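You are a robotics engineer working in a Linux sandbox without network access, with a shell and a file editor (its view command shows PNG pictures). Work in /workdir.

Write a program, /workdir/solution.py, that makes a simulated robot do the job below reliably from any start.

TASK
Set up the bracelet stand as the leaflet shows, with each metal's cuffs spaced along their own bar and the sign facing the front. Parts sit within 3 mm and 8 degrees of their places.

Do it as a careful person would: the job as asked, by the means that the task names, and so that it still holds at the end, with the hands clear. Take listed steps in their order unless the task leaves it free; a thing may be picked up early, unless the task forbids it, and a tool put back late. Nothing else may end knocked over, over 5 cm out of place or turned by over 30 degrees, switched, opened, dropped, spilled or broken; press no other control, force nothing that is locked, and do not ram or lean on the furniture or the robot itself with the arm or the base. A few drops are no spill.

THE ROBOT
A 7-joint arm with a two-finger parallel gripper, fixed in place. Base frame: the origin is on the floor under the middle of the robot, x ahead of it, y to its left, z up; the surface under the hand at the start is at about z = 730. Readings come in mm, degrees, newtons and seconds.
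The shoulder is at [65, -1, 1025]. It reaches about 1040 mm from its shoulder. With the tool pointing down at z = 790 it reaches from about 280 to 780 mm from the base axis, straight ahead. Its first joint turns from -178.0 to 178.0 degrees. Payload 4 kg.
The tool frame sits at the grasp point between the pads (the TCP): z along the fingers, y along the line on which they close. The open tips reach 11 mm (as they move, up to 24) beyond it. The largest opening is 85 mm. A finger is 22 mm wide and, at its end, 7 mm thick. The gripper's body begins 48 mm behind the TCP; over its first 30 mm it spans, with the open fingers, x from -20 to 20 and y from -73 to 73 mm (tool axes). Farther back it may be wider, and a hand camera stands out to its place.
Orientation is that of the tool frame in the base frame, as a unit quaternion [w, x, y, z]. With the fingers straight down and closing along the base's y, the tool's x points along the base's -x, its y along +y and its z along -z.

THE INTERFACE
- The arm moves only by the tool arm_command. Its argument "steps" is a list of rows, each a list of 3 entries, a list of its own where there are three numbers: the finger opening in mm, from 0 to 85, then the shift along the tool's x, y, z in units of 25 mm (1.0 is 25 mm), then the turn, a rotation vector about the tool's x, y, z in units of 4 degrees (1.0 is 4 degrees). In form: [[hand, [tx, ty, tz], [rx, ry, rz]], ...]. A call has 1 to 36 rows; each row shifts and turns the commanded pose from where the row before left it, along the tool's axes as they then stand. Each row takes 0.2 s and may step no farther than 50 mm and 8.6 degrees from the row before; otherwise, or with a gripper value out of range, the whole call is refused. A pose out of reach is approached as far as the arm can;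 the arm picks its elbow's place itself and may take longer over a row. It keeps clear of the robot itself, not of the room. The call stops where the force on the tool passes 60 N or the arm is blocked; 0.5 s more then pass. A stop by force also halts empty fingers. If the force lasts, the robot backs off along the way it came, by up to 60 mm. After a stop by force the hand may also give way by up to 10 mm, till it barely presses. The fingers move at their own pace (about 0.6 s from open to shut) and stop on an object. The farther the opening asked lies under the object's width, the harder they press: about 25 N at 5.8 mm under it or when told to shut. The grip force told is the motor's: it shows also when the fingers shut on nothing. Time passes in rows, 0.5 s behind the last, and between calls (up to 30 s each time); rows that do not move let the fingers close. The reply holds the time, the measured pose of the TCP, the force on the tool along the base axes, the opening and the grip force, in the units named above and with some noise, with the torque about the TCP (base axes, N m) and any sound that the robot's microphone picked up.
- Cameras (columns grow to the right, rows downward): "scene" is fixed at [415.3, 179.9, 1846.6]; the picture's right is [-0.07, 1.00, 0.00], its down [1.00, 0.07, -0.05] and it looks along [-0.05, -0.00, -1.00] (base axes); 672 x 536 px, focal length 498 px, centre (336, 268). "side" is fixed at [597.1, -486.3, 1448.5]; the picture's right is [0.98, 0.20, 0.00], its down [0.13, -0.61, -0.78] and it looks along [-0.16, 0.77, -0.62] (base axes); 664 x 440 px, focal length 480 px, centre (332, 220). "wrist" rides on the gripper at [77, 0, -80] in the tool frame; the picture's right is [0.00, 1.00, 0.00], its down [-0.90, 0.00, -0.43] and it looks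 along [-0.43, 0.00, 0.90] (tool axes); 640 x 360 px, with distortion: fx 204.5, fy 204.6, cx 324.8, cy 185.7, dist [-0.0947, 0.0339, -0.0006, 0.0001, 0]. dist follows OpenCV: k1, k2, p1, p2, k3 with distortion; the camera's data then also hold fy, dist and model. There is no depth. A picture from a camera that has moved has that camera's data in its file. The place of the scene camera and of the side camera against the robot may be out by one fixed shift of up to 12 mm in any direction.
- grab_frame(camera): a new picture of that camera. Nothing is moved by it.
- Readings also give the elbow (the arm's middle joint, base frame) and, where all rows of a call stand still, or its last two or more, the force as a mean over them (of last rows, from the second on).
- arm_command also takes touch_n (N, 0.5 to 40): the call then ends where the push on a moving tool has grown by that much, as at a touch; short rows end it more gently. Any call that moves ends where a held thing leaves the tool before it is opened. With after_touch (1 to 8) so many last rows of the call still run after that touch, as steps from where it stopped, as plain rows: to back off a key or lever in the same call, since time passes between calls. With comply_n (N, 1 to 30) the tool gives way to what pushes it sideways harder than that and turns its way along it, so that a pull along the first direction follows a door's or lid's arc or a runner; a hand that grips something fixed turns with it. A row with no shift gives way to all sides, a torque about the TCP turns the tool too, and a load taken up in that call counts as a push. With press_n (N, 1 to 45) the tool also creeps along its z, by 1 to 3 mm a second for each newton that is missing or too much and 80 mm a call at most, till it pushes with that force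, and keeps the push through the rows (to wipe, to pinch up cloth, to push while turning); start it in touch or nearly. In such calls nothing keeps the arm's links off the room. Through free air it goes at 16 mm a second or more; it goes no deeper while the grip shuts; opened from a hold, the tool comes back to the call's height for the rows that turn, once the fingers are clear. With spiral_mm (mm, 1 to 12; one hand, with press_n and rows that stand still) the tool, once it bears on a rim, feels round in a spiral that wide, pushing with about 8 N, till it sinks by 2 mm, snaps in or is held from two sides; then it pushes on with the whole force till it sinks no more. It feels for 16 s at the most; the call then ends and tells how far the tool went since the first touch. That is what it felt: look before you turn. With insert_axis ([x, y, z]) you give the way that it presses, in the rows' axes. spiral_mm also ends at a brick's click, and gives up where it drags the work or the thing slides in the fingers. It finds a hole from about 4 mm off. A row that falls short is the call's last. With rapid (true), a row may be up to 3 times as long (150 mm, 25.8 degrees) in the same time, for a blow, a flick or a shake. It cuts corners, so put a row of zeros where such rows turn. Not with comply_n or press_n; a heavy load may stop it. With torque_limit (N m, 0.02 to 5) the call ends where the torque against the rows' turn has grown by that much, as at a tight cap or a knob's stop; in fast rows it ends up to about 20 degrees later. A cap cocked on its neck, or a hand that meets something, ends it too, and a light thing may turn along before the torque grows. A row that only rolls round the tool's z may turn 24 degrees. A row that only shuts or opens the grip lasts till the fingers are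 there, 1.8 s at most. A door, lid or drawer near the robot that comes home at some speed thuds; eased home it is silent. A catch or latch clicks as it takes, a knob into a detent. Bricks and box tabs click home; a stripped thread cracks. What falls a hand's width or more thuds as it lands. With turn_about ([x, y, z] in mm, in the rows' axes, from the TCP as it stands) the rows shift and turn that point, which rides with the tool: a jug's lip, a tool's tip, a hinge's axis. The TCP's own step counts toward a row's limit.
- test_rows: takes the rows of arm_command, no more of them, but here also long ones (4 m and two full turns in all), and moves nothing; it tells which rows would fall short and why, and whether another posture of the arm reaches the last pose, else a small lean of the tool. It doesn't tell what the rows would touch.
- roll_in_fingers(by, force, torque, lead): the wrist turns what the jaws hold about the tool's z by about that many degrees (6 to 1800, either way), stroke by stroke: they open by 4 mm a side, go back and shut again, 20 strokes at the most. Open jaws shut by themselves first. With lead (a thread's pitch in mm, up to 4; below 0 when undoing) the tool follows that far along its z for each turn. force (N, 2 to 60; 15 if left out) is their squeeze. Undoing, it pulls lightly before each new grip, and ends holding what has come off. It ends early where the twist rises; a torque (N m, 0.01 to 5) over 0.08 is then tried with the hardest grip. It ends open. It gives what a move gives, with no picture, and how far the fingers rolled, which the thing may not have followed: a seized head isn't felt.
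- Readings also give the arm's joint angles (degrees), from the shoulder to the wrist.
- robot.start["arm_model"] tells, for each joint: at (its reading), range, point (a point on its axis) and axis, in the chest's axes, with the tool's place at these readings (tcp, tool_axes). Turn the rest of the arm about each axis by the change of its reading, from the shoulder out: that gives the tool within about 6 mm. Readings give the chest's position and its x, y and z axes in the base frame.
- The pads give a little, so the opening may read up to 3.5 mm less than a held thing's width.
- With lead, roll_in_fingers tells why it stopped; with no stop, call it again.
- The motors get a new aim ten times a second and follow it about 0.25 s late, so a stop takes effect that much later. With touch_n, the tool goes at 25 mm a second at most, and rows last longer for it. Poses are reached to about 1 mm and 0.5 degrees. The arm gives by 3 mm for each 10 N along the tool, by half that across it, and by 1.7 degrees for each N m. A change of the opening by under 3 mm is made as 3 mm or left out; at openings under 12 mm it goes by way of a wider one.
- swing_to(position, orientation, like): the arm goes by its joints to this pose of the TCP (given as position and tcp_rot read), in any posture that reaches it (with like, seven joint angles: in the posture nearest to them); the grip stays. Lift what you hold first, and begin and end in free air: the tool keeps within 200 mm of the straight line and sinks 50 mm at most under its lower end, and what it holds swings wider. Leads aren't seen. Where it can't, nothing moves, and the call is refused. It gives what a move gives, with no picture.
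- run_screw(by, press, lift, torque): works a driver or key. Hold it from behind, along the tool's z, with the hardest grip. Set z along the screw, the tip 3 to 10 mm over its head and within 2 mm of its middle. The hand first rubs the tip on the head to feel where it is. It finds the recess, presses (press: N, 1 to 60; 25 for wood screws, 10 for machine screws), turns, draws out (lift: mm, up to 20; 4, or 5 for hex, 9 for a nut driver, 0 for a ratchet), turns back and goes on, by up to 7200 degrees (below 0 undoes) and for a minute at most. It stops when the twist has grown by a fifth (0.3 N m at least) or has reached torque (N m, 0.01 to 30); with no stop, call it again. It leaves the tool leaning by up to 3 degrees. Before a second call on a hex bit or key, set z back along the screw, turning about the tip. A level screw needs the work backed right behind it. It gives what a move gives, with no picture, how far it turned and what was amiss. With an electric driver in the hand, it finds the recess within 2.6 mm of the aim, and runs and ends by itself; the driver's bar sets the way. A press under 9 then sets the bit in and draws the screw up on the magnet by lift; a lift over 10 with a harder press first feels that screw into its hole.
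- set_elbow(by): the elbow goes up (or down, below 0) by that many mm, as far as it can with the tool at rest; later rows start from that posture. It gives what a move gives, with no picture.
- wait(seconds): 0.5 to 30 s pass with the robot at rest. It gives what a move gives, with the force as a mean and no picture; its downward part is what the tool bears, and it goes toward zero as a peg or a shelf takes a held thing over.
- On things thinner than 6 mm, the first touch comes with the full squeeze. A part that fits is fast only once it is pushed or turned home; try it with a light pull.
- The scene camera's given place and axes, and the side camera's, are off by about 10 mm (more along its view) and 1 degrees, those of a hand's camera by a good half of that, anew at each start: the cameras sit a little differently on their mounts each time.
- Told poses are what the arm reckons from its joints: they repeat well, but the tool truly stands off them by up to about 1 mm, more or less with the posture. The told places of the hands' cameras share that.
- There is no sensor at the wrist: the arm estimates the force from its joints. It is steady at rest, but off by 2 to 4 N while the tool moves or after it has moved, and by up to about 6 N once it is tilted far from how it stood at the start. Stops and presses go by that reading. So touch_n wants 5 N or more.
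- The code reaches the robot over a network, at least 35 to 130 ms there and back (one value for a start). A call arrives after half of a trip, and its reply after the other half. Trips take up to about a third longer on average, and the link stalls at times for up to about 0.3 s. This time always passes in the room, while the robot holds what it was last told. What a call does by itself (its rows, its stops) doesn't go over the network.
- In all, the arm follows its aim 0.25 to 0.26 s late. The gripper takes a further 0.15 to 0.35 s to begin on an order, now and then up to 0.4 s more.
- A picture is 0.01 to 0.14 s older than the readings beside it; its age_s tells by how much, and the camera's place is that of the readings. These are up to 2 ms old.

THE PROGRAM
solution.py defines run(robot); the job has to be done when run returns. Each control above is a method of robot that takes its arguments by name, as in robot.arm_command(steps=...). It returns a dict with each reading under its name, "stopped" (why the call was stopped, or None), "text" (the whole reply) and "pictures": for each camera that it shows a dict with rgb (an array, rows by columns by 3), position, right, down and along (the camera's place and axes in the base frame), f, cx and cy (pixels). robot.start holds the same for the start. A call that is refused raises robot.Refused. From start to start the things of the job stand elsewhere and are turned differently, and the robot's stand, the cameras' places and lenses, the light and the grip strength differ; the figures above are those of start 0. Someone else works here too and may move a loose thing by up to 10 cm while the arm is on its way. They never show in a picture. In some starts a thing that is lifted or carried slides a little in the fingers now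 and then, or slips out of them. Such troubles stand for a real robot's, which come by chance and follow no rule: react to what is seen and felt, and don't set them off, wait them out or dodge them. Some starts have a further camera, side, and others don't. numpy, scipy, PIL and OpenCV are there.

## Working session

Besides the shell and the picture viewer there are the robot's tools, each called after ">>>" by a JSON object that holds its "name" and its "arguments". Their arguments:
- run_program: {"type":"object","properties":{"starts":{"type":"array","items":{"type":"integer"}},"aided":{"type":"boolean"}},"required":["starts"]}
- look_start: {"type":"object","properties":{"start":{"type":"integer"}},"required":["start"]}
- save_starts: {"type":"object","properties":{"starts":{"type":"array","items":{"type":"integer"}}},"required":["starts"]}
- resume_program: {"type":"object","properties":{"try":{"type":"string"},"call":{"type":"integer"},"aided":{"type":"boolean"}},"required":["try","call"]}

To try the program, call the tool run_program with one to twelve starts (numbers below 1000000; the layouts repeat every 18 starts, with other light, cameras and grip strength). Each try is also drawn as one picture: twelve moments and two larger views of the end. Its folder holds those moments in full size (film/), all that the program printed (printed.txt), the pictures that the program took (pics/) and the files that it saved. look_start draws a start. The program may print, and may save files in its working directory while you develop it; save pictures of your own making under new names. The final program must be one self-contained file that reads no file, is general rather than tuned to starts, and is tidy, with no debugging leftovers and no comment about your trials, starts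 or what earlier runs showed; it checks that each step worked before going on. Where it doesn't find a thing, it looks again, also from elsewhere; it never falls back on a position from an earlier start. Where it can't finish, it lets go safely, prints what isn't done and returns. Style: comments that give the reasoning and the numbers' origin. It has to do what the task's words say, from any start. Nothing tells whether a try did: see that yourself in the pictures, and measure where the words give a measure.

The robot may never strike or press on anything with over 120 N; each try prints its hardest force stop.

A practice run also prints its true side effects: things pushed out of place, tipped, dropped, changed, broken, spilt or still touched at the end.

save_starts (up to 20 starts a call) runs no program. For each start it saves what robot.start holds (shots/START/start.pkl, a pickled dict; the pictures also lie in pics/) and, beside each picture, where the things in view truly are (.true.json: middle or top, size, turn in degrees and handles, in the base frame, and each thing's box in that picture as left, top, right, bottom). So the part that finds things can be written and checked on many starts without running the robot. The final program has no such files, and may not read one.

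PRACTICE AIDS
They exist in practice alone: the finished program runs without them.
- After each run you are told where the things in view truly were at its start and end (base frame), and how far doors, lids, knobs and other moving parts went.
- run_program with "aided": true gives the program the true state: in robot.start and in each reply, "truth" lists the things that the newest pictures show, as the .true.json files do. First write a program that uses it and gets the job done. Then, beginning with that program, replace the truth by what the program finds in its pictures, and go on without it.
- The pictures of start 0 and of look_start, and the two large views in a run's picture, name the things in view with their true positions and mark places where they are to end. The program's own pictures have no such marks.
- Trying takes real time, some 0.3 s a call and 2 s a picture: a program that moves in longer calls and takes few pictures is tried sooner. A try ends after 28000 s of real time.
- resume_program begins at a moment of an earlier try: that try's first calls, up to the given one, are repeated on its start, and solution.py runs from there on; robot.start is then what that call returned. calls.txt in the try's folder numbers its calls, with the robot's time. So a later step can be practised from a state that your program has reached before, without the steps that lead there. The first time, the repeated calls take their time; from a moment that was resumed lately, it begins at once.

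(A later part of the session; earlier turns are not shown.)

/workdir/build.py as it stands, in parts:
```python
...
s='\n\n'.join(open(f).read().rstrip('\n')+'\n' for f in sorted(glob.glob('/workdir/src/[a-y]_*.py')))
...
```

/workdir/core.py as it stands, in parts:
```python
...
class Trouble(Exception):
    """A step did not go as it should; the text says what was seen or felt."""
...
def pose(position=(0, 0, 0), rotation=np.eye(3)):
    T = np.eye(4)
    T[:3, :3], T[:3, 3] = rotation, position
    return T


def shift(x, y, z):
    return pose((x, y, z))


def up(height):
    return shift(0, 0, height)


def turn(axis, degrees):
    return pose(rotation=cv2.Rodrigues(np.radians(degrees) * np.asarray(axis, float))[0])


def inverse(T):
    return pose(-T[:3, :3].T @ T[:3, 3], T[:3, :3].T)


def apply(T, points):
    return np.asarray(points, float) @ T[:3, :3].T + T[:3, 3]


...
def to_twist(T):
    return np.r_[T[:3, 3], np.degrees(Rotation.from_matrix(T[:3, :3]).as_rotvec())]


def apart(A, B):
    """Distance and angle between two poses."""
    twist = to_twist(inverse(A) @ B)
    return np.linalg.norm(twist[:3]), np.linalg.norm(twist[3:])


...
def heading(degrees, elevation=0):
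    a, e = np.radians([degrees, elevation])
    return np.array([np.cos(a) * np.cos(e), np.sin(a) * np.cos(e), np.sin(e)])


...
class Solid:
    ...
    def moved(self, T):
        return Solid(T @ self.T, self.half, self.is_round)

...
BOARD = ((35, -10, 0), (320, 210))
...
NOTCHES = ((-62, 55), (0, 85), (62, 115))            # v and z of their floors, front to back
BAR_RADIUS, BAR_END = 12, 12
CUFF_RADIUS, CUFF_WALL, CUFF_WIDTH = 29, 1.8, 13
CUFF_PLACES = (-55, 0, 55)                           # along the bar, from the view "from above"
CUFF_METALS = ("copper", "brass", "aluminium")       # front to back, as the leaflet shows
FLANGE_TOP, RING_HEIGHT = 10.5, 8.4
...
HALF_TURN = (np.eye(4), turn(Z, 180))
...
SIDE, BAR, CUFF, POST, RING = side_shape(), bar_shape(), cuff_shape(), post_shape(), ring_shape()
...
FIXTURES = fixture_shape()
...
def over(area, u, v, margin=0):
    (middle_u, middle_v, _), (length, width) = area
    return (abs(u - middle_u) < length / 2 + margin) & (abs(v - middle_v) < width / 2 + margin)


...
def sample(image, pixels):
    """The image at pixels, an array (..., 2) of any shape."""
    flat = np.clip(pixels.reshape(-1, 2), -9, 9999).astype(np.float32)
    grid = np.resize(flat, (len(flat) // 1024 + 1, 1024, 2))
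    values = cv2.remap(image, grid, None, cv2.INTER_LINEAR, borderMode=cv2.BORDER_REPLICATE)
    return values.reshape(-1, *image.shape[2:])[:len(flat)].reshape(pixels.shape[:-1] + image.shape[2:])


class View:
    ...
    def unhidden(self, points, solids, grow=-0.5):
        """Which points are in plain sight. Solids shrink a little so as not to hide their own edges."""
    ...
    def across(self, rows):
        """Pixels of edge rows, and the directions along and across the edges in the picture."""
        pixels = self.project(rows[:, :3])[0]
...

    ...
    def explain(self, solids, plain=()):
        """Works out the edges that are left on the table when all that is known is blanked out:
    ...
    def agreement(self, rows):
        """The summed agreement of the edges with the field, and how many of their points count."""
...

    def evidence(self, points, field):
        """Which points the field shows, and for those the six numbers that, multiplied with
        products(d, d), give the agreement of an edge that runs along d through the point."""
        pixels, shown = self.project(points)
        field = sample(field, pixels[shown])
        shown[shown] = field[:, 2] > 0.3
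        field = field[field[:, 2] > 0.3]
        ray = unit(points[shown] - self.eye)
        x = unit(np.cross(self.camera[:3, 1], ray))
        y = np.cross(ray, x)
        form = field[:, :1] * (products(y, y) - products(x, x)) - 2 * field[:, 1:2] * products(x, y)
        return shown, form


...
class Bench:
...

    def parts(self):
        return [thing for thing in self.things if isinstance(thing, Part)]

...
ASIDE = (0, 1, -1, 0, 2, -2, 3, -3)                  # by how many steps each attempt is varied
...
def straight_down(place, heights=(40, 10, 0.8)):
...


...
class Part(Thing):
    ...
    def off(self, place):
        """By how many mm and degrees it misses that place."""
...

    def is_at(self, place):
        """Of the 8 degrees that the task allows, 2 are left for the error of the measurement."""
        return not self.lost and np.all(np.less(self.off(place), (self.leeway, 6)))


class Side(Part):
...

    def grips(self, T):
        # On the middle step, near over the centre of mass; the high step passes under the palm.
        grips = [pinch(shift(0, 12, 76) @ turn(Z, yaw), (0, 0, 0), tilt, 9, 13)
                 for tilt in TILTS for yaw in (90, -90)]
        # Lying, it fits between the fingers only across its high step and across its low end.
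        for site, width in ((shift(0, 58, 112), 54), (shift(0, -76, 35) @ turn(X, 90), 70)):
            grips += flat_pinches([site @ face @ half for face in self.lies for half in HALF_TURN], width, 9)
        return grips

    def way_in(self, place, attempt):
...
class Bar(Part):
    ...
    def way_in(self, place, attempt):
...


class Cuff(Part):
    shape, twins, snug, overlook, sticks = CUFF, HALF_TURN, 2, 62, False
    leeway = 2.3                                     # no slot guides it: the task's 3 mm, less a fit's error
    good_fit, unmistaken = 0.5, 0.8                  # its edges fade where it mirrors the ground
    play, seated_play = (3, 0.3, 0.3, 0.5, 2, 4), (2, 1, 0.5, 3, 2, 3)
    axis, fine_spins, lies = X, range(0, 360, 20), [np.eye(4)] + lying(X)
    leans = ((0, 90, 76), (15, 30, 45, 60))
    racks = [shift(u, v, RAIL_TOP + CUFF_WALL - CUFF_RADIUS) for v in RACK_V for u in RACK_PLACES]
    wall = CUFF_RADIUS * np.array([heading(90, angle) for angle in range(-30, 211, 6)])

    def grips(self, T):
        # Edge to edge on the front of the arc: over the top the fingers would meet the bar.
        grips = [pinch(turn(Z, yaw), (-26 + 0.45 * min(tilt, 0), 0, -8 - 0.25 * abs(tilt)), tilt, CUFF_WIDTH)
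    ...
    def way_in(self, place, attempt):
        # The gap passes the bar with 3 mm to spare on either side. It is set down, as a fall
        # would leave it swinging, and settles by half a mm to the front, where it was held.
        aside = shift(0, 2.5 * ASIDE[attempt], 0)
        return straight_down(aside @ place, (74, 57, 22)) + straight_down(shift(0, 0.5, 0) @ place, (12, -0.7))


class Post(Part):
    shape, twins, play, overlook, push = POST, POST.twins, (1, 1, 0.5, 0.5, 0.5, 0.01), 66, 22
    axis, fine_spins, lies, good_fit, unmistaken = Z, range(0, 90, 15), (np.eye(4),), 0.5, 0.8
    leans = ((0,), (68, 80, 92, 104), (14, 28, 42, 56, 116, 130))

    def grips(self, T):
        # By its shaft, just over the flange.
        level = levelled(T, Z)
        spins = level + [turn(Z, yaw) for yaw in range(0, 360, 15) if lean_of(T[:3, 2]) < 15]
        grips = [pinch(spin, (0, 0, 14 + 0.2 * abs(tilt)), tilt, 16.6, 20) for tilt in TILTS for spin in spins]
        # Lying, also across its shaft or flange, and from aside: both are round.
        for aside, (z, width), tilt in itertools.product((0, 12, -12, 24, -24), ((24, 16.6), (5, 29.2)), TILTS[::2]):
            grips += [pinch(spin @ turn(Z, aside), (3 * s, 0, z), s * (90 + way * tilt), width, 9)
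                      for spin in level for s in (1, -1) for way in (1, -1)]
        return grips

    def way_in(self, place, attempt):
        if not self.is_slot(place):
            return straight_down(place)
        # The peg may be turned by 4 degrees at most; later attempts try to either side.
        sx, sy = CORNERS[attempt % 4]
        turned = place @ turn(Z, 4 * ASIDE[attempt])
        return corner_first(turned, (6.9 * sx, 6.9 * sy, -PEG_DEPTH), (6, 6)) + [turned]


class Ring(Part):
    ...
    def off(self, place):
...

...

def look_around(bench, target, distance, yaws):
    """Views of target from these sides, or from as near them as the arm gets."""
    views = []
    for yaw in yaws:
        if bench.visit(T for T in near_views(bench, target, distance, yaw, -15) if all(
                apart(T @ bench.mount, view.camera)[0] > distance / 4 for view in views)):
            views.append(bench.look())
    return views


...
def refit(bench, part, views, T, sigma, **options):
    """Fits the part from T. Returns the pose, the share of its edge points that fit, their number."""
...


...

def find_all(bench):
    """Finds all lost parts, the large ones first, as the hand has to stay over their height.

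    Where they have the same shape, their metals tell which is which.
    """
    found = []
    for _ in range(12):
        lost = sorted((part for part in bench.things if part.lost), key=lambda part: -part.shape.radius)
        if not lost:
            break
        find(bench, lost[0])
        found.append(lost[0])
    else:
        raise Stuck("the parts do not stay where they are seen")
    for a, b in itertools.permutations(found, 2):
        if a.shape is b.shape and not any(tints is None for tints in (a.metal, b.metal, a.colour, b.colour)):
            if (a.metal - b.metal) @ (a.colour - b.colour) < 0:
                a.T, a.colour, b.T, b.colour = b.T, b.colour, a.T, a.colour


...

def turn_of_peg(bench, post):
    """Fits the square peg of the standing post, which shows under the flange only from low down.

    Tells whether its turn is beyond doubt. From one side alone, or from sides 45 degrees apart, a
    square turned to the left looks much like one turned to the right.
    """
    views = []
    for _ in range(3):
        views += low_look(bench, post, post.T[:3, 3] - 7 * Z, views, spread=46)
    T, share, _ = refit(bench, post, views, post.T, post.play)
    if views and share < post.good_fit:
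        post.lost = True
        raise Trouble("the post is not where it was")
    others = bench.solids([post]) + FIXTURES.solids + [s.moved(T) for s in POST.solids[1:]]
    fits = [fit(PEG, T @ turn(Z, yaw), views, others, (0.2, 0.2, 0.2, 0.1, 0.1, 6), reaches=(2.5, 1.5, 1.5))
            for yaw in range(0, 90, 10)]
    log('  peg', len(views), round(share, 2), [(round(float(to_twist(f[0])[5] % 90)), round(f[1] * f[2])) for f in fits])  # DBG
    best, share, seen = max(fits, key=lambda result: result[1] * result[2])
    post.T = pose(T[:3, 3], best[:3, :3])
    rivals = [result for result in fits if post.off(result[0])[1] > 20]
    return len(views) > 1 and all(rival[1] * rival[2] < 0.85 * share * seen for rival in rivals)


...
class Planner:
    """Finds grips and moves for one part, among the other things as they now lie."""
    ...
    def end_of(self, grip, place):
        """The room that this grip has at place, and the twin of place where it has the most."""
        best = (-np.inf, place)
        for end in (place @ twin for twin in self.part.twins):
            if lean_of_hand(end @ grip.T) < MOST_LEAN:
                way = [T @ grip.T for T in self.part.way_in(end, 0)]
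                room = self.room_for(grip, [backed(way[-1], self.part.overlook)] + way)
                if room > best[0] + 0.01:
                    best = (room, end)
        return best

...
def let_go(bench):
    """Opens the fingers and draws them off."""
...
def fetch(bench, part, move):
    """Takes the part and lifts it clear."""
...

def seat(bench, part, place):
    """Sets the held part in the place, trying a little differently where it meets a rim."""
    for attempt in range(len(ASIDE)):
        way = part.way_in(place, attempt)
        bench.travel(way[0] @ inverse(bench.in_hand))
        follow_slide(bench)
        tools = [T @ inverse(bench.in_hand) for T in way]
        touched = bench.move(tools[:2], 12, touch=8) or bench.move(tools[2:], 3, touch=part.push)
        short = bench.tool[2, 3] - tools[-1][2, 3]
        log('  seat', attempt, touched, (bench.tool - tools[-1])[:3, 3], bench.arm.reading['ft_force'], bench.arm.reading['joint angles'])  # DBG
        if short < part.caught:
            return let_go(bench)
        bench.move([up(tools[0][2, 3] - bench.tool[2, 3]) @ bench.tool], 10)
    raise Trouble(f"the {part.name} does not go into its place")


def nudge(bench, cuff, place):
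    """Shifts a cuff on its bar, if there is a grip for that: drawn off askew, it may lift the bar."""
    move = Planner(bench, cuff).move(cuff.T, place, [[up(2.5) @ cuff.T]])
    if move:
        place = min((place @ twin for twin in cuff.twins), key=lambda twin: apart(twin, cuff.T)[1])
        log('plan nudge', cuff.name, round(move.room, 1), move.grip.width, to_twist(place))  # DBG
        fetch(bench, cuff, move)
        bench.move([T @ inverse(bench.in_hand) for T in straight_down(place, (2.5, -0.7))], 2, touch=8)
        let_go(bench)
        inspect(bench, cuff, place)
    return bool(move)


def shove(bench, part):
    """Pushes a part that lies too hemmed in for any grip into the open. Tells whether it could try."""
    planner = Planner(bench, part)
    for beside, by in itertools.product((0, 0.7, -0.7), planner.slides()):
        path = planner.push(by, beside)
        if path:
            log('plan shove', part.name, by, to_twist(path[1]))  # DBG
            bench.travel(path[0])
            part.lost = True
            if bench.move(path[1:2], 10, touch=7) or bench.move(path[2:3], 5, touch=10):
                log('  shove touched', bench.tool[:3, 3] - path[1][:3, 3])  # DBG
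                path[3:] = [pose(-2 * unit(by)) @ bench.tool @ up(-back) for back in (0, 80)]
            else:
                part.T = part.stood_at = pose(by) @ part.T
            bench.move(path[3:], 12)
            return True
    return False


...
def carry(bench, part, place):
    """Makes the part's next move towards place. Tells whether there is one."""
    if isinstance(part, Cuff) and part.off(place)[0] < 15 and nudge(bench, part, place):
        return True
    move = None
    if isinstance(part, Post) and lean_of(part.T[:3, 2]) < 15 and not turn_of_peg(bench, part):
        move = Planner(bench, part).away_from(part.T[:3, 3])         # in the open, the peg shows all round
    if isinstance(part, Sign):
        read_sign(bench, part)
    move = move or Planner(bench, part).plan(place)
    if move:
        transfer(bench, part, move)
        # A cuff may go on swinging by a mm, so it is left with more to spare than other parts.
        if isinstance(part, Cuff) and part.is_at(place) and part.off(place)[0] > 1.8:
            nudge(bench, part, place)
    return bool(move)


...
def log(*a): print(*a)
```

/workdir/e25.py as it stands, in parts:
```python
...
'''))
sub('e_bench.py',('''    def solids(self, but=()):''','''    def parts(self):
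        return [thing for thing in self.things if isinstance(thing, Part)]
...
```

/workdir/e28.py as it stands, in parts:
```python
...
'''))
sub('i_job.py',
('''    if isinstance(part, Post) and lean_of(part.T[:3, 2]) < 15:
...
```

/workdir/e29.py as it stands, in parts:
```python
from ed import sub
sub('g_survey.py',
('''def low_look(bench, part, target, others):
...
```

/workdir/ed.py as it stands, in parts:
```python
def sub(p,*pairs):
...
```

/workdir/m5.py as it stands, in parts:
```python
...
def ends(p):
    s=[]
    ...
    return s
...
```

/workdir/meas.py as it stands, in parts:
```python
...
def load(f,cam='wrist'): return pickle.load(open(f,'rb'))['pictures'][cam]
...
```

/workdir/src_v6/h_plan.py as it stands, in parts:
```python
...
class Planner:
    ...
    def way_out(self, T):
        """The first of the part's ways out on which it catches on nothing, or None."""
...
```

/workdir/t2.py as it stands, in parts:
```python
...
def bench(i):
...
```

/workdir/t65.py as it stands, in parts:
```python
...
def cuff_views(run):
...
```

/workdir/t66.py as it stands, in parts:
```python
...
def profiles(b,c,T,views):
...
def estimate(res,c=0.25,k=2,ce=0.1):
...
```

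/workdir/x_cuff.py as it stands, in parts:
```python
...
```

```bash
cd /workdir && sed -n 175,225p src/c_vision.py; sed -n 44,58p src/b_kit.py; cat t64.py; cat x_state116.py | head -30; ls start0/pics runs | tr '\n' ' '
```

```text
        reaches = [reach for reach in (6, 4, 2.5, 1.5) if reach <= 4 * max(sigma[:3])]
    for reach in (*reaches, None):
        in_the_way = solids + [s.moved(T) for s in shape.solids]
        gains, offsets, seen = [np.zeros((0, 6))], [np.zeros(0)], 0
        for view in views:
            rows = view.outline(shape, T)
            rows = rows[view.unhidden(rows[:, :3], in_the_way)]
            if len(rows):
                found, offset, gain = view.match(rows, reach or 2.5)
                gains.append(twist_gain(rows[found, :3], gain[found], T @ axes))
                offsets.append(offset[found])
                seen += len(rows)
        gains, offsets = np.vstack(gains), np.concatenate(offsets)
        if reach:
            step = robust_step(gains, offsets, sigma, to_twist(inverse(start) @ T @ axes), reach)
            T = T @ axes @ from_twist(step) @ inverse(axes)
    return T, np.sum(np.abs(offsets) < 1) / max(seen, 1), seen


def likeness(shape, T, views, solids):
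    """How well the leftover edges in the views show the shape at T; 1 at best."""
    in_the_way = solids + [s.moved(T) for s in shape.solids]
    sums = np.array([0.0, 50])                       # keeps scraps of an outline from winning
    for view in views:
        rows = view.outline(shape, T)
        rows = rows[view.unhidden(rows[:, :3], in_the_way)]
        if len(rows):
            sums += view.agreement(rows)
    return sums[0] / sums[1]


def nearest(views, point, count):
    showing = [view for view in views if view.unhidden(point[None], [])[0]]
    return sorted(showing, key=lambda view: np.linalg.norm(view.eye - point))[:count]


def orientations(axis, leans, step, spins, stances):
    """Turns that point the axis all round, step degrees apart, at each of the leans.

    A thing that lies about flat may have any of the spins; a steeper one rests in one of its stances.
    """
    turns = []
    for lean in leans:
        count = max(1, round(360 * np.sin(np.radians(lean)) / step))
        turns += [turn(Z, 360 * k / count) @ turn(Y, lean) @ turn(Z, spin) @ turn(np.cross(axis, Z), 90)
                  for k in range(count) for spin in (stances if 20 < lean < 160 else spins)]
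    return turns


def scan(shape, turns, views, solids, low, high, spacing, keep, fineness=1):
    """The poses, with the shape's middle between low and high, that the leftover edges vote for.
                 [half @ turn(X, roll) for half in HALF_TURN for roll in (0, 90, 180, 270)])


def cuff_shape():
    def arc(radius, count):                          # the gap at the bottom spans 64 degrees
        angles = np.radians(np.linspace(-58, 238, count))
        return radius * np.c_[np.cos(angles), np.sin(angles)]

    outline = np.vstack([arc(CUFF_RADIUS, 45), arc(CUFF_RADIUS - CUFF_WALL, 45)[::-1]])
    middle = arc(CUFF_RADIUS - CUFF_WALL / 2, 15)
    solids = [link(a, b, 1.2, CUFF_WIDTH) for a, b in zip(middle, middle[1:])]
    return Shape([prism_edges(outline, CUFF_WIDTH, creases=False)], solids, HALF_TURN)


def post_shape():
import pickle,sys,numpy as np
from core import *
run=sys.argv[1]; a,z=int(sys.argv[2]),int(sys.argv[3])
lg=pickle.load(open(f'runs/{run}/log.pkl','rb')); S=pickle.load(open(f'runs/{run}/snaps.pkl','rb')); F=inverse(S[min(S)]['surveyed'])
L={}
for l in open(f'runs/{run}/log.txt'):
    if l.startswith('['): L.setdefault(int(l[1:].split(']')[0]),[]).append(' '.join(l.split(']',1)[1].split()))
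for k in range(a,min(z+1,len(lg))):
    n,kw,r=lg[k]; T=r.get('truth')
    if 'position' in r: P=np.array(r['position']); last=r
    if T is None: continue
    T=T if isinstance(T,list) else T['things']
    c=min((t for t in T if 'cuff' in t['name']),key=lambda t:np.linalg.norm(t['centre']-P),default=None)
    if c is None: continue
    print(k,n[:3],apply(F,P).round(1),'w',last['gripper_width'],'fz',last['ft_force'][2],'| cuff',apply(F,np.array(c['centre'])).round(0),'tilt',c['tilt'],' ; '.join(x[:62] for x in L.get(k,[]) if x.startswith(('in hand','plan','insp','slid','seat'))))

def resumed(robot):
    b=Bench.__new__(Bench); b.robot=robot
    class R: start=dict(robot.start,**{'arm_model': {'at': [39.88, 26.07, -0.55, 71.99, 0.21, 81.97, 139.65], 'range': [[-175.0, 175.0], [-126.0, 126.0], [-175.0, 175.0], [2.0, 145.0], [-175.0, 175.0], [-117.0, 117.0], [-175.0, 175.0]], 'point': [[60.0, 0.0, -128.4], [63.4, -4.1, 0.0], [138.5, 50.3, 189.0], [205.3, 114.4, 378.0], [358.3, 253.0, 348.8], [438.0, 321.2, 334.0], [437.8, 321.3, 166.5]], 'axis': [[0.0, 0.0, 1.0], [-0.6412, 0.7673, 0.0], [-0.3372, -0.2818, -0.8983], [-0.6479, 0.7618, 0.0042], [-0.7539, -0.6419, 0.1402], [-0.6483, 0.7614, 0.0006], [0.0008, -0.0001, 1.0]], 'slides': [False, False, False, False, False, False, False], 'tcp': [437.7, 321.3, 24.5], 'tool_axes': [[-1.0, -0.0011, 0.0008], [-0.0011, 1.0, 0.0001], [-0.0008, 0.0001, -1.0]]}, 'chest position': [-0.0, 0.0, 1024.7], 'chest axes': [[1.0, 0.0, 0.0], [0.0, 1.0, 0.0], [0.0, 0.0, 1.0]], 'position': [437.8, 321.4, 1049.3], 'tcp_rot': [0.0, -0.001, 1.0, 0.0]})
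    b.arm=Arm(R); b.arm.robot=robot; b.arm.note(robot.wait(seconds=0.5)); b.arm.opening=float(round(b.arm.width))
    b.told_mount=np.array([[0.00023935511386138336, -0.902479547097534, -0.4307326430394604, 77.86396361904946], [0.9999987719827834, 0.000883126120909251, -0.0012946509875916496, -0.3064379750275634], [0.001548787285127528, -0.43073180421102447, 0.902478650217866, -79.43776976538811], [0.0, 0.0, 0.0, 1.0]]); b.mount_error=np.array([[0.9999818322733339, 0.004470437420636246, -0.004043551969978553, 1.1455373681865781], [-0.0044708567558556815, 0.9999900011886034, -9.467146197863838e-05, 2.5383373693665505], [0.0040430883164187725, 0.0001127478836560598, 0.9999918203289367, 7.403057169003538], [0.0, 0.0, 0.0, 1.0]])
    b.frame=np.array([[0.7080589251433324, 0.7061532998525928, -0.0002750130182647133, 469.2619209456578], [-0.7061508409807588, 0.7080573911238801, 0.0023917894997803803, 195.8127381180964], [0.0018836950480617192, -0.0014993272282559878, 0.9999971018512152, 757.4065043180211], [0.0, 0.0, 0.0, 1.0]]); b.surveyed_frame=np.array([[0.7075014887977201, 0.7067117884981488, 0.0003022362605827577, 468.88057020659744], [-0.7067104449889984, 0.7074991606576483, 0.0022988284353499984, 195.82180849334534], [0.001410777254314, -0.0018400180627089022, 0.9999973120169211, 757.2787352985418], [0.0, 0.0, 0.0, 1.0]])
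    b.held=b.grip=b.in_hand=b.as_seen=b.load=b.way_out=None; b.things=[]
    for c,n,T,lost in [('Side', 'side', [[0.99999883055974, -9.595322245546005e-05, 0.0015263263513856987, 99.97921017966544], [9.810862488522809e-05, 0.9999989981196206, -0.001412138255542673, -0.07801703692571604], [-0.0015261893229730704, 0.0014122863499108041, 0.9999978380943711, 1.0987750321492222], [0.0, 0.0, 0.0, 1.0]], np.False_), ('Side', 'side', [[0.9999958404032564, 0.001971893016783598, 0.0021049499081274062, -99.90063479273913], [-0.001970442644030489, 0.9999978200171047, -0.0006908811944989604, 1.0632643358804301], [-0.0021063076631754846, 0.0006867306376492693, 0.9999975459315185, 1.3145588688411174], [0.0, 0.0, 0.0, 1.0]], np.False_), ('Bar', 'bar', [[0.9999903756974792, 0.004387225846160048, 2.760052680238659e-05, 0.6132283373714401], [-0.004387278810862051, 0.9999875849920662, 0.002362550818705051, -61.87762909486351], [-1.7235140126968497e-05, -0.0023626491720076534, 0.9999972087920246, 61.614993746030336], [0.0, 0.0, 0.0, 1.0]], np.False_), ('Bar', 'bar', [[0.9999980424799927, -0.0013401696507509514, 0.00145567217808768, -0.08518384725980795], [0.0013423697229085468, 0.9999979567718555, -0.0015114548093196187, -0.19669879605422208], [-0.0014536435979533883, 0.0015134059008749382, 0.9999977982590108, 91.49627764306403], [0.0, 0.0, 0.0, 1.0]], np.False_), ('Bar', 'bar', [[0.9998908764436918, 0.0008054553353214471, 0.014750811718783848, -0.30625413452601435], [-0.0007458911827795358, 0.9999915485319156, -0.004043081879072686, 62.067167829151224], [-0.014753943574639307, 0.004031638183199985, 0.9998830266798981, 126.38172059229308], [0.0, 0.0, 0.0, 1.0]], np.False_), ('Cuff', 'copper cuff', [[0.9999664287664185, -0.0024302699737521797, -0.007825287725703636, 286.3340395319329], [0.0024251195650811354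, 0.9999968365499842, -0.000667596524492061, -69.7793342891099], [0.007826885410585072, 0.0006485968540872117, 0.9999691591178651, 16.853646845163286], [0.0, 0.0, 0.0, 1.0]], np.False_), ('Cuff', 'aluminium cuff', [[0.9999891566072036, 0.004531270795546732, -0.0010743616666937738, 334.07625343274026], [-0.004531867237916728, 0.999989577922424, -0.0005533767888732007, -69.93592149244988], [0.001071842969530766, 0.000558239652830314, 0.9999992697603028, 17.01036488724228], [0.0, 0.0, 0.0, 1.0]], np.False_), ('Cuff', 'brass cuff', [[0.9999319786152527, 0.004574845858485557, -0.010728882884843407, 382.46565225313867], [-0.004568546630394481, 0.9999893771297026, 0.0006115631082418154, -69.85948788234249], [0.01073156672026502, -0.0005625061071209231, 0.999942256864169, 16.997152006006853], [0.0, 0.0, 0.0, 1.0]], np.False_), ('Cuff', 'brass cuff', [[0.9999791483546152, 0.00553597837132102, -0.0033250262331036267, 286.86081514018804], [-0.005537859595994126, 0.9999845109017236, -0.0005568372613783006, 29.976137980234473], [0.0033218920924102196, 0.0005752391788371616, 0.9999943170502588, 17.21570449796269], [0.0, 0.0, 0.0, 1.0]], np.False_), ('Cuff', 'copper cuff', [[0.999922451429515, 0.012439999035885482, -0.0005809915457771728, 334.4477224914476], [-0.012440161206963273, 0.99992258001207, -0.00027635330666438477, 30.201610208815346], [0.0005775087305502505, 0.0002835595043499028, 0.9999997930388154, 17.453869938557695], [0.0, 0.0, 0.0, 1.0]], np.False_), ('Cuff', 'aluminium cuff', [[0.9998819796802636, 0.015214467549859044, 0.002132296379659612, 382.5264008905262], [-0.015211700354033578, 0.9998834398358432, -0.0013080192586546037, 29.934032845421207], [-0.0021519486554089167, 0.0012754290322100823, 0.9999968711939894, 17.66924366968333], [0.0, 0.0, 0.0, 1.0]], np.False_), ('Cuff',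 'aluminium cuff', [[0.999894510603718, 0.014396632180490776, -0.0019247458042722485, 286.6072058632346], [-0.014399870822090445, 0.9998949059800151, -0.0016794985930478664, 130.04273812230602], [0.0019003644015064478, 0.0017070375147020546, 0.9999967373137097, 17.343563690290758], [0.0, 0.0, 0.0, 1.0]], np.False_), ('Cuff', 'brass cuff', [[0.9998108865351087, 0.015428055387824012, 0.011839183790706706, 334.56214711487354], [-0.01540214352719355, 0.9998787879065367, -0.0022767233742237046, 130.01985373593044], [-0.01187287415277481, 0.0020939440071885427, 0.9999273224879132, 17.3408555378989], [0.0, 0.0, 0.0, 1.0]], np.False_), ('Cuff', 'copper cuff', [[0.999877036874909, 0.009660542784872413, 0.012352531860069156, 382.43036213106984], [-0.009650163824612942, 0.9999530314627298, -0.0008995591448760699, 129.9441190333156], [-0.012360641909322716, 0.0007802445761739644, 0.9999232999335453, 17.393118041151233], [0.0, 0.0, 0.0, 1.0]], np.False_), ('Sign', 'sign', [[0.9999989175818852, 0.00018514373936360918, 0.0014596427144516289, -236.7491770746363], [-0.00018514354215164993, 0.9999999828608978, -2.7023152629881616e-07, -101.97353777895475], [-0.001459642739466337, -1.2188636982696033e-11, 0.9999989347209692, -17.89782500820079], [0.0, 0.0, 0.0, 1.0]], np.False_), ('Thing', 'leaflet', [[0.9990060675881357, 0.044539945647619775, 0.0017521882878378803, -16.024397995302692], [-0.04448641219011095, 0.9987321564536439, -0.023559261361635355, 302.84293158534723], [-0.002799295007770516, 0.02345789647776101, 0.9997209065735785, -26.1287153271188], [0.0, 0.0, 0.0, 1.0]], False), ('Post', 'post', [[-0.7287799754991252, 0.6847479443645631, 3.3294230667690647e-10, 250.97961286990272], [-0.6847479443645629, -0.7287799754991253, 9.429841309027692e-10, -23.090799708981606], [8.883481168156048e-10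, 4.592463918355981e-10, 1.0000000000000002, -4.999999990701594], [0.0, 0.0, 0.0, 1.0]], False), ('Ring', 'brass ring', [[0.9999963890319594, -0.0026873635857165784, -8.881237246851267e-10, -30.24350766500513], [0.0026873635857165945, 0.9999963890319595, 4.596854194368945e-10, 128.19623361995028], [8.868851282953802e-10, -4.6207044336938677e-10, 1.0, -13.799999989863721], [0.0, 0.0, 0.0, 1.0]], False), ('Ring', 'silver ring', [[0.9987763548250383, -0.0494549597351945, -6.88286470745572e-10, 260.4539722115208], [0.04945495973519453, 0.9987763548250381, 7.294814785141563e-10, 332.98673799917924], [6.513677756618253e-10, -7.626280310777196e-10, 1.0, -22.79999998942923], [0.0, 0.0, 0.0, 1.0]], False)]:
        t=Thing(n,LEAFLET,np.array(T)) if c=='Thing' else globals()[c](n,np.array(T)); t.lost=lost; b.things.append(t)
    return b
runs: 002_start7 003_start7 004_start7 005_start7 006_start0 007_start7 008_start2 008_start6 009_start0 009_start1 009_start10 009_start11 009_start12 009_start3 009_start4 009_start5 009_start6 009_start7 009_start8 009_start9 010_start13 010_start14 010_start15 010_start16 010_start17 010_start2 011_start0 011_start7 012_start1 012_start2 012_start3 012_start4 012_start5 012_start6 012_start7 012_start9 013_start0 013_start1 013_start10 013_start13 013_start16 013_start4 014_start19 014_start22 014_start23 014_start24 014_start26 014_start27 014_start29 014_start30 015_start31 015_start32 015_start33 015_start34 016_start35 016_start44 016_start45 016_start48 017_start44 017_start45 017_start48 018_start0 018_start1 018_start5 018_start6 019_start0 019_start11 019_start13 019_start6 020_start16 020_start3 020_start6 020_start8 021_start11 021_start13 021_start3 021_start8 022_start1 022_start13 022_start14 022_start15 022_start7 022_start9 023_start15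 024_start14 025_start14 026_start101 026_start102 026_start103 026_start104 026_start105 026_start106 027_start104 028_start104 029_start107 029_start108 029_start109 029_start110 029_start111 029_start112 029_start113 029_start114 030_start111 031_start115 031_start116 031_start117 031_start118 031_start119 031_start120 031_start121 031_start122 031_start123 031_start124 032_start116 033_start116 034_start116 035_start116  start0/pics: 000_scene.json 000_scene.png 000_side.json 000_side.png 000_wrist.json 000_wrist.png 
```

View /workdir/start0/pics/000_side.png

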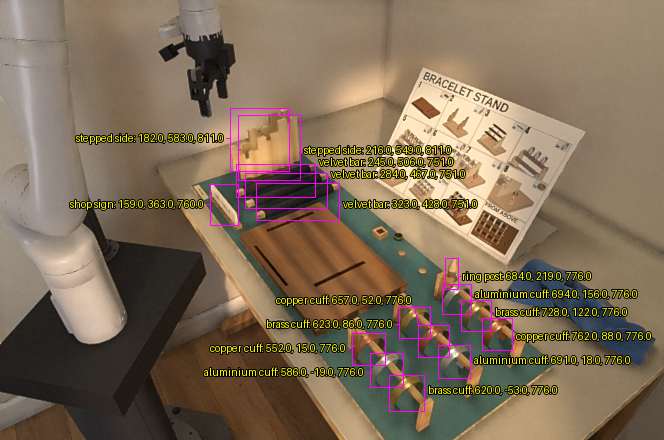

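```bash
cd /workdir && cp -r src src_v9 && cat dbg.py | head -60; cat ed.py; cat x_run.py; grep -n "agreement" src/*.py; grep -n "def heading" -A6 src/a_geometry.py; grep -n "leeway\|\.snug" src/*.py
```

```text
# ======== practice only
import pickle, time as _time, traceback, copy, os
class Recorder:
    def __init__(s, robot, replay=()):
        s.robot, s.log, s.replay = robot, [], list(replay)
        s.start = robot.start
        if s.replay: s.start = s.replay.pop(0)[2]
        s.log.append(('start', {}, s.start)); s.t0=_time.time()
    def __getattr__(s, name):
        if name == 'Refused': return s.robot.Refused
        def call(**k):
            r = s.replay.pop(0)[2] if s.replay else getattr(s.robot, name)(**k)
            s.log.append((name, k, r))
            return r
        return call
    def save(s):
        out=[]
        for n,k,r in s.log:
            r=dict(r)
            if r.get('pictures'):
                r['pictures']={c:dict(p,rgb=cv2.imencode('.png',p['rgb'])[1]) for c,p in r['pictures'].items()}
            out.append((n,k,r))
        pickle.dump(out,open('log.pkl','wb'))
def load_log(f):
    log=pickle.load(open(f,'rb'))
    for n,k,r in log:
        for p in (r.get('pictures') or {}).values(): p['rgb']=cv2.imdecode(p['rgb'],1)
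    return log
np.set_printoptions(precision=2,suppress=True,linewidth=200)
def sub(p,*pairs):
    p='/workdir/src/'+p; s=open(p).read()
    for a,b in pairs:
        if isinstance(a,tuple):
            i=s.index(a[0]); j=s.index(a[1],i) if a[1] else len(s); s=s[:i]+b+s[j:]
        else:
            assert a in s,(p,a); s=s.replace(a,b)
    open(p,'w').write(s)
LOG=[]; SNAPS={}
def log(*a):
    LOG.append(f'[{len(REC.log)-1}] '+' '.join(str(x) for x in a))
    open('log.txt','w').write('\n'.join(LOG)+'\n')
    b=BENCH[0]
    SNAPS.setdefault(len(REC.log)-1,dict(frame=b.frame,surveyed=b.surveyed_frame,mount=b.mount_error,things=[(type(t).__name__,t.name,t.T,t.lost) for t in b.things]))
    pickle.dump(SNAPS,open('snaps.pkl','wb'))
BENCH=[]; _init=Bench.__init__
def _i(s,r): _init(s,r); BENCH[:]=[s]
Bench.__init__=_i
_run=run
def run(robot):
    global REC
    REC=Recorder(robot)
    try: _run(REC)
    except Exception: traceback.print_exc(file=__import__('sys').stdout)
    REC.save()
src/c_vision.py:120:    def agreement(self, rows):
src/c_vision.py:121:        """The summed agreement of the edges with the field, and how many of their points count."""
src/c_vision.py:129:        products(d, d), give the agreement of an edge that runs along d through the point."""
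src/c_vision.py:202:            sums += view.agreement(rows)
94:def heading(degrees, elevation=0):
95-    a, e = np.radians([degrees, elevation])
96-    return np.array([np.cos(a) * np.cos(e), np.sin(a) * np.cos(e), np.sin(e)])
97-
98-
99-def lean_of(direction):
100-    """The angle between a unit vector and the vertical."""
src/f_parts.py:90:    leeway = 3.5                                     # mm; slots hold a part home, or else 6 mm off or more
src/f_parts.py:119:        return not self.lost and np.all(np.less(self.off(place), (self.leeway, 6)))
src/f_parts.py:167:    leeway = 2.3                                     # no slot guides it: the task's 3 mm, less a fit's error
src/h_plan.py:99:                room = min(room, room_there + part.snug)
```

```bash
cd /workdir && cat > t67.py <<'E'
from t66 import *
run=sys.argv[1]
b,D,truth=cuff_views(run)
for i in D:
    c=b.things[i]; views=list(D[i].values())
    T,sh,_=refit(b,c,views,pose(c.T[:3,3]),(2,2,.5,.01,2,3))
    roll,m=estimate(profiles(b,c,T,views)); T=T@turn(X,roll)
    bar=min((t for t in b.things if isinstance(t,Bar)),key=lambda t:abs(t.T[1,3]-T[1,3]))
    k=round(bar.T[1,3]/62)+1; P=shift(0,NOTCHES[k][0],NOTCHES[k][1]+BAR_END/2)
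    B,s2,n=refit(b,bar,views,P,(1,.5,.5,.01,.3,.3))
    print(c.name[:5],T[:3,3].round(2),'roll',roll,'true',truth[i],'axis by cuff',apply(T,(0,0,15.2))[1:].round(2),'bar',apply(B,(T[0,3],0,0))[1:].round(2),round(s2,2),n)
E
OMP_NUM_THREADS=1 python3 t67.py 034_start116; OMP_NUM_THREADS=1 python3 t67.py 035_start116 2>&1 | tail -3
```

```text
coppe [-55.77 -62.73  46.59] roll -12 true 12 axis by cuff [-59.57  61.46] bar [-62.07  61.67] 0.78 602
alumi [-55.44  59.31 107.27] roll -70 true 69 axis by cuff [ 73.59 112.46] bar [ 61.84 121.84] 0.71 520
brass [-55.32  -1.54  76.9 ] roll -4 true 4 axis by cuff [-0.48 92.06] bar [-0.54 91.93] 0.83 624
brass [-0.1  -2.79 76.85] roll -12 true 12 axis by cuff [ 0.37 91.72] bar [-0.24 91.9 ] 0.71 722
coppe [ -0.01 -62.1   46.58] roll -2 true 1 axis by cuff [-61.57  61.77] bar [-62.   61.7] 0.79 726
alumi [ -0.09  60.32 106.61] roll -6 true 6 axis by cuff [ 61.91 121.73] bar [ 61.64 121.62] 0.67 629
alumi [ 55.29  61.3  106.63] roll 0 true 0 axis by cuff [ 61.3  121.83] bar [ 61.52 121.65] 0.75 526
brass [55.26 -1.47 76.52] roll -8 true 7 axis by cuff [ 0.64 91.57] bar [-0.07 91.65] 0.73 609
coppe [ 53.97 -62.88  46.38] roll -4 true 5 axis by cuff [-61.82  61.54] bar [-61.94  61.64] 0.84 594
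    T=lg[2][2]['truth']; T=T if isinstance(T,list) else T['things']
      ^^
UnboundLocalError: cannot access local variable 'lg' where it is not associated with a value
```

```bash
cd /workdir && cat > e30.py <<'E'
from ed import sub
sub('c_vision.py',
 (('    def agreement(self, rows):','    def evidence('),
'''    def agreement(self, rows):
        """For each edge point, how well it agrees with the field and whether it counts."""
        pixels, _, normal = self.across(rows)
        doubled = np.c_[normal[:, 0] ** 2 - normal[:, 1] ** 2, 2 * normal[:, 0] * normal[:, 1]]
        field = sample(self.field, pixels)
        return np.c_[(field[:, :2] * doubled).sum(axis=1), field[:, 2]]

'''),
 ('sums += view.agreement(rows)','sums += view.agreement(rows).sum(axis=0)'))
sub('f_parts.py',
 ('    leeway = 3.5                                     # mm; slots hold a part home, or else 6 mm off or more\n',
  '    leeway = (3.5, 6)                                # mm, degrees; a slot holds it home, or 6 mm off or more\n'),
 ('''        """Of the 8 degrees that the task allows, 2 are left for the error of the measurement."""
        return not self.lost and np.all(np.less(self.off(place), (self.leeway, 6)))''',
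  '''        return not self.lost and np.all(np.less(self.off(place), self.leeway))'''),
 ("    leeway = 2.3                                     # no slot guides it: the task's 3 mm, less a fit's error\n",
  "    leeway = (2.3, 5.5)                              # no slot guides it: the task's limits, less a fit's error\n"
  "    gauged = None                                    # its pose when its roll on the bar was last measured\n"),
 ('(3, 0.3, 0.3, 0.5, 2, 4), (2, 1, 0.5, 3, 2, 3)','(3, 0.3, 0.3, 0.5, 2, 4), (2, 2, 0.5, 0.01, 2, 3)'),
 ('''    def grips(self, T):
        # Edge to edge on the front''','''    def is_on_bar(self):
        return over(BOARD, *self.T[:2, 3]) and self.T[2, 3] > 40 and abs(self.T[0, 0]) > 0.9

    def grips(self, T):
        # Edge to edge on the front'''),
 (('        # The gap passes the bar with 3 mm','class Post'),
'''        # The gap passes the bar with 3 mm to spare on either side. It is set down, as a fall would roll it.
        aside = shift(0, 2.5 * ASIDE[attempt], 0)
        return straight_down(aside @ place, (74, 57, 22)) + straight_down(place, (12, -0.7))


'''))
sub('g_survey.py',
 ('def look_around(bench, target, distance, yaws):','def look_around(bench, target, distance, yaws, tilt=-15):'),
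 ('distance, yaw, -15) if all(','distance, yaw, tilt) if all('),
 ('def turn_of_peg(','''def roll_of(bench, cuff, T, views):
    """By how many degrees the cuff is rolled against T, and by how much that beats all other rolls.

    A fit slides along the rims without noticing. Only the gap tells: it lacks the rims, and on each
    side of it an end's edge runs across the band.
    """
    outwards = np.array([heading(90, angle) for angle in range(360)])
    solids = bench.solids([cuff]) + FIXTURES.solids[2:] + [s.moved(T) for s in CUFF.solids[1:-1]]

    def shown(view, points, directions, by_chance):
        rows = np.c_[apply(T, points), np.broadcast_to(directions, points.shape) @ T[:3, :3].T]
        return view.agreement(rows) @ (1, -by_chance) * view.unhidden(rows[:, :3], solids)

    rims = ends = 0
    for view in views:
        view.explain([], [thing for thing in bench.things if thing.shape in (SIDE, BAR)])
        inside = ((apply(inverse(T), view.eye) - CUFF_RADIUS * outwards) * outwards).sum(axis=1) < 0
        arc = (CUFF_RADIUS - CUFF_WALL * inside[:, None]) * outwards
        rims += sum(shown(view, arc + side * CUFF_WIDTH * X, np.cross(X, outwards), 0.25) for side in (-0.5, 0.5))
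        ends += sum(shown(view, arc + along * X, X, 0.1) for along in range(-5, 6, 2))
    rolls = np.arange(-120, 121)
    gaps = (270 + rolls[:, None] + np.arange(-CUFF_GAP // 2, CUFF_GAP // 2 + 1)) % 360
    scores = 2 * ends[gaps[:, [0, -1]]].sum(axis=1) - rims[gaps[:, 2:-2]].sum(axis=1) / 2
    roll = rolls[scores.argmax()]
    return roll, scores.max() - scores[abs(rolls - roll) > 8].max()


def gauge(bench, cuff):
    """Measures a cuff on its bar, where friction may hold it rolled. Its ends show between the bars
    and past its neighbours from four sides, 30 degrees off the line of the bar."""
    views, level = [], pose(cuff.T[:3, 3]) @ HALF_TURN[int(cuff.T[0, 0] < 0)]
    for yaws, tilt in (((30, 150, 210, 330), -5), ((45, 135, 225, 315), -20)):
        views += look_around(bench, level[:3, 3] - 20 * Z, 150, yaws, tilt)
        T, share, _ = refit(bench, cuff, views, level, cuff.seated_play)
        if share < cuff.good_fit:
            cuff.lost = True
            raise Trouble(f"the {cuff.name} does not hang where it did")
        roll, lead = roll_of(bench, cuff, T, views)
        log('  gauge', cuff.name, to_twist(T)[:3], to_twist(inverse(level) @ T)[3:], round(share, 2), len(views), 'roll', roll, 'lead', round(lead))  # DBG
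        if lead > 10:                                # 20 to 40 is usual
            break
    cuff.T = cuff.stood_at = cuff.gauged = T @ turn(X, roll)


def turn_of_peg('''))
sub('b_kit.py',
 ('CUFF_RADIUS, CUFF_WALL, CUFF_WIDTH = 29, 1.8, 13\n','CUFF_RADIUS, CUFF_WALL, CUFF_WIDTH = 29, 1.8, 13\nCUFF_GAP = 64                                        # degrees of its round that are open, at the bottom\n'),
 ('    def arc(radius, count):                          # the gap at the bottom spans 64 degrees\n        angles = np.radians(np.linspace(-58, 238, count))',
  '    def arc(radius, count):\n        angles = np.radians(np.linspace(-90 + CUFF_GAP / 2, 270 - CUFF_GAP / 2, count))'))
sub('i_job.py',
 ('''def seat(bench, part, place):''','''def hang(bench, end):
    """Sets the held cuff down on its bar, and anew if the arm has ended beside its aim: from beside
    the bar's crest, a cuff rolls by 5 degrees for each mm."""
    for _ in range(6):
        miss = apply(bench.tool @ bench.in_hand, 15 * Z) - apply(end, 15 * Z)        # at the bar's axis
        log('  hang', miss, bench.arm.reading['ft_force'])  # DBG
        if np.all(np.abs(miss) < (1, 0.35, 0.7)):
            break
        bench.move([T @ inverse(bench.in_hand) for T in (up(3) @ end, up(3) @ end, end)], 1.5, touch=8)


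def seat(bench, part, place):'''),
 ('''        if short < part.caught:
''','''        if short < part.caught:
            if isinstance(part, Cuff) and over(BOARD, *place[:2, 3]):
                hang(bench, way[-1])
'''),
 (('def nudge(','def shove('),'''def nudge(bench, cuff, place):
    """Sets a cuff right on its bar, if there is a grip for that: drawn off askew, it may lift the bar."""
    move = Planner(bench, cuff).move(cuff.T, place, [[up(2.5) @ cuff.T]])
    if move:
        place = min((place @ twin for twin in cuff.twins), key=lambda twin: apart(twin, cuff.T)[1])
        log('plan nudge', cuff.name, round(move.room, 1), move.grip.width, to_twist(place))  # DBG
        change = inverse(cuff.T) @ cuff.way_in(place, 0)[-1]
        fetch(bench, cuff, move)
        # It is moved by as much as it was seen to be off: the error of the hand's place drops out.
        hang(bench, bench.way_out[0] @ inverse(move.grip.T) @ change)
        let_go(bench)
    return bool(move)


'''),
 ('''        # A cuff may go on swinging by a mm, so it is left with more to spare than other parts.
        if isinstance(part, Cuff) and part.is_at(place) and part.off(place)[0] > 1.8:
            nudge(bench, part, place)
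''',''),
 ('''            find_all(bench)
            undone =''','''            find_all(bench)
            for cuff in bench.parts(Cuff):
                if cuff.is_on_bar() and cuff.gauged is not cuff.T:
                    gauge(bench, cuff)
            undone ='''))
sub('e_bench.py',('''    def parts(self):
        return [thing for thing in self.things if isinstance(thing, Part)]''','''    def parts(self, kind=None):
        return [thing for thing in self.things if isinstance(thing, kind or Part)]'''))
sub('h_plan.py',('''                if room > best[0] + 0.01:
                    best = (room, end)
''','''                if room > best[0] + 0.01:
                    best = (room, end)
'''))
E
python3 e30.py && cat > t68.py <<'E'
# gauge results against the truth, with the residuals of the set-down
import pickle,sys,re,glob,numpy as np
from core import *
rows=[]
for d in sorted(sum((glob.glob(f'runs/{a}*') for a in sys.argv[1:]),[])):
    lg=pickle.load(open(f'{d}/log.pkl','rb')); S=pickle.load(open(f'{d}/snaps.pkl','rb')); F=S[min(S)]['surveyed']
    def tilt(k,p):
        for j in range(k,0,-1):
            T=lg[j][2].get('truth')
            if T is None: continue
            T=T if isinstance(T,list) else T['things']
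            for t in T:
                if 'cuff' in t['name'] and np.linalg.norm(t['centre']-apply(F,p))<8: return t['tilt']
    print(d); hang=[]; kind=''
    for l in open(f'{d}/log.txt'):
        if not l.startswith('['): continue
        k=int(l[1:].split(']')[0]); t=l.split(']',1)[1].strip()
        vec=[np.array(x.split(),float) for x in re.findall(r'\[([-\d\. e]+)\]',t)]
        if t.startswith('plan'): hang=[]; kind='nudge' if 'nudge' in t else 'set  '
        if t.startswith('hang'): hang.append(vec[0])
        if t.startswith('gauge'):
            w=t.split(); print(' ',k,kind,w[1][:3],vec[0].round(1),vec[1][1:].round(1),' '.join(w[-6:]),'| true',tilt(k,vec[0]),'end',tilt(len(lg)-1,vec[0]),'| hangs',len(hang),hang[-1] if hang else '')
E
python3 build.py dbg.py x_state116.py x_cuff.py x_run.py && python3 names.py | grep -v "unused local"
```

```text
unused globals ['run']
unused methods []
stored never loaded []
```

>>> {"name": "resume_program", "arguments": {"try": "031_start116", "call": 215, "aided": true}}

```text
start 116: the program ran to its end; ended at 1021 s after 351 calls; force stops 0; side effects: none; picture: runs/036_start116/film.png
truly, at the start (base frame, mm): stepped side middle [252.0, 513.0, 811.0], turned -45.0 degrees; stepped side middle [286.0, 479.0, 811.0], turned -45.0 degrees; velvet bar middle [316.0, 435.0, 751.0], turned 45.0 degrees; velvet bar middle [355.0, 396.0, 751.0], turned 45.0 degrees; velvet bar middle [394.0, 357.0, 751.0], turned 45.0 degrees; copper cuff middle [728.0, -19.0, 776.0], turned -45.0 degrees; copper cuff middle [623.0, -56.0, 776.0], turned -45.0 degrees; copper cuff middle [832.0, 18.0, 776.0], turned -45.0 degrees; brass cuff middle [691.0, -124.0, 776.0], turned -45.0 degrees; brass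 cuff middle [694.0, 15.0, 776.0], turned -45.0 degrees; brass cuff middle [798.0, 52.0, 776.0], turned -45.0 degrees; aluminium cuff middle [764.0, 86.0, 776.0], turned -45.0 degrees; aluminium cuff middle [762.0, -53.0, 776.0], turned -45.0 degrees; aluminium cuff middle [657.0, -90.0, 776.0], turned -45.0 degrees; shop sign middle [230.0, 292.0, 760.0], turned -45.0 degrees; ring post middle [631.0, 3.0, 776.0], turned 48.0 degrees
truly, at the end (base frame, mm): stepped side middle [399.0, 267.0, 816.0], turned -45.0 degrees; stepped side middle [540.0, 126.0, 816.0], turned -45.0 degrees; velvet bar middle [514.0, 240.0, 878.0], turned -45.0 degrees; velvet bar middle [470.0, 197.0, 848.0], turned -45.0 degrees; velvet bar middle [426.0, 152.0, 818.0], turned -45.0 degrees; copper cuff middle [425.0, 154.0, 805.0], turned -43.0 degrees; copper cuff middle [387.0, 192.0, 805.0], turned -44.0 degrees; copper cuff middle [465.0, 114.0, 805.0], turned -44.0 degrees; brass cuff middle [431.0, 235.0, 835.0], turned -44.0 degrees; brass cuff middle [470.0, 197.0, 835.0], turned -45.0 degrees; brass cuff middle [509.0, 158.0, 835.0], turned -44.0 degrees; aluminium cuff middle [553.0, 201.0, 865.0], turned -45.0 degrees; aluminium cuff middle [513.0, 240.0, 865.0], turned -45.0 degrees; aluminium cuff middle [475.0, 279.0, 865.0], turned -45.0 degrees; shop sign middle [230.0, 292.0, 760.0], turned -45.0 degrees; ring post middle [631.0, 3.0, 776.0], turned 49.0 degrees
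[3, 1, 1, 2, 3, 1, 3, 0, 2]
```

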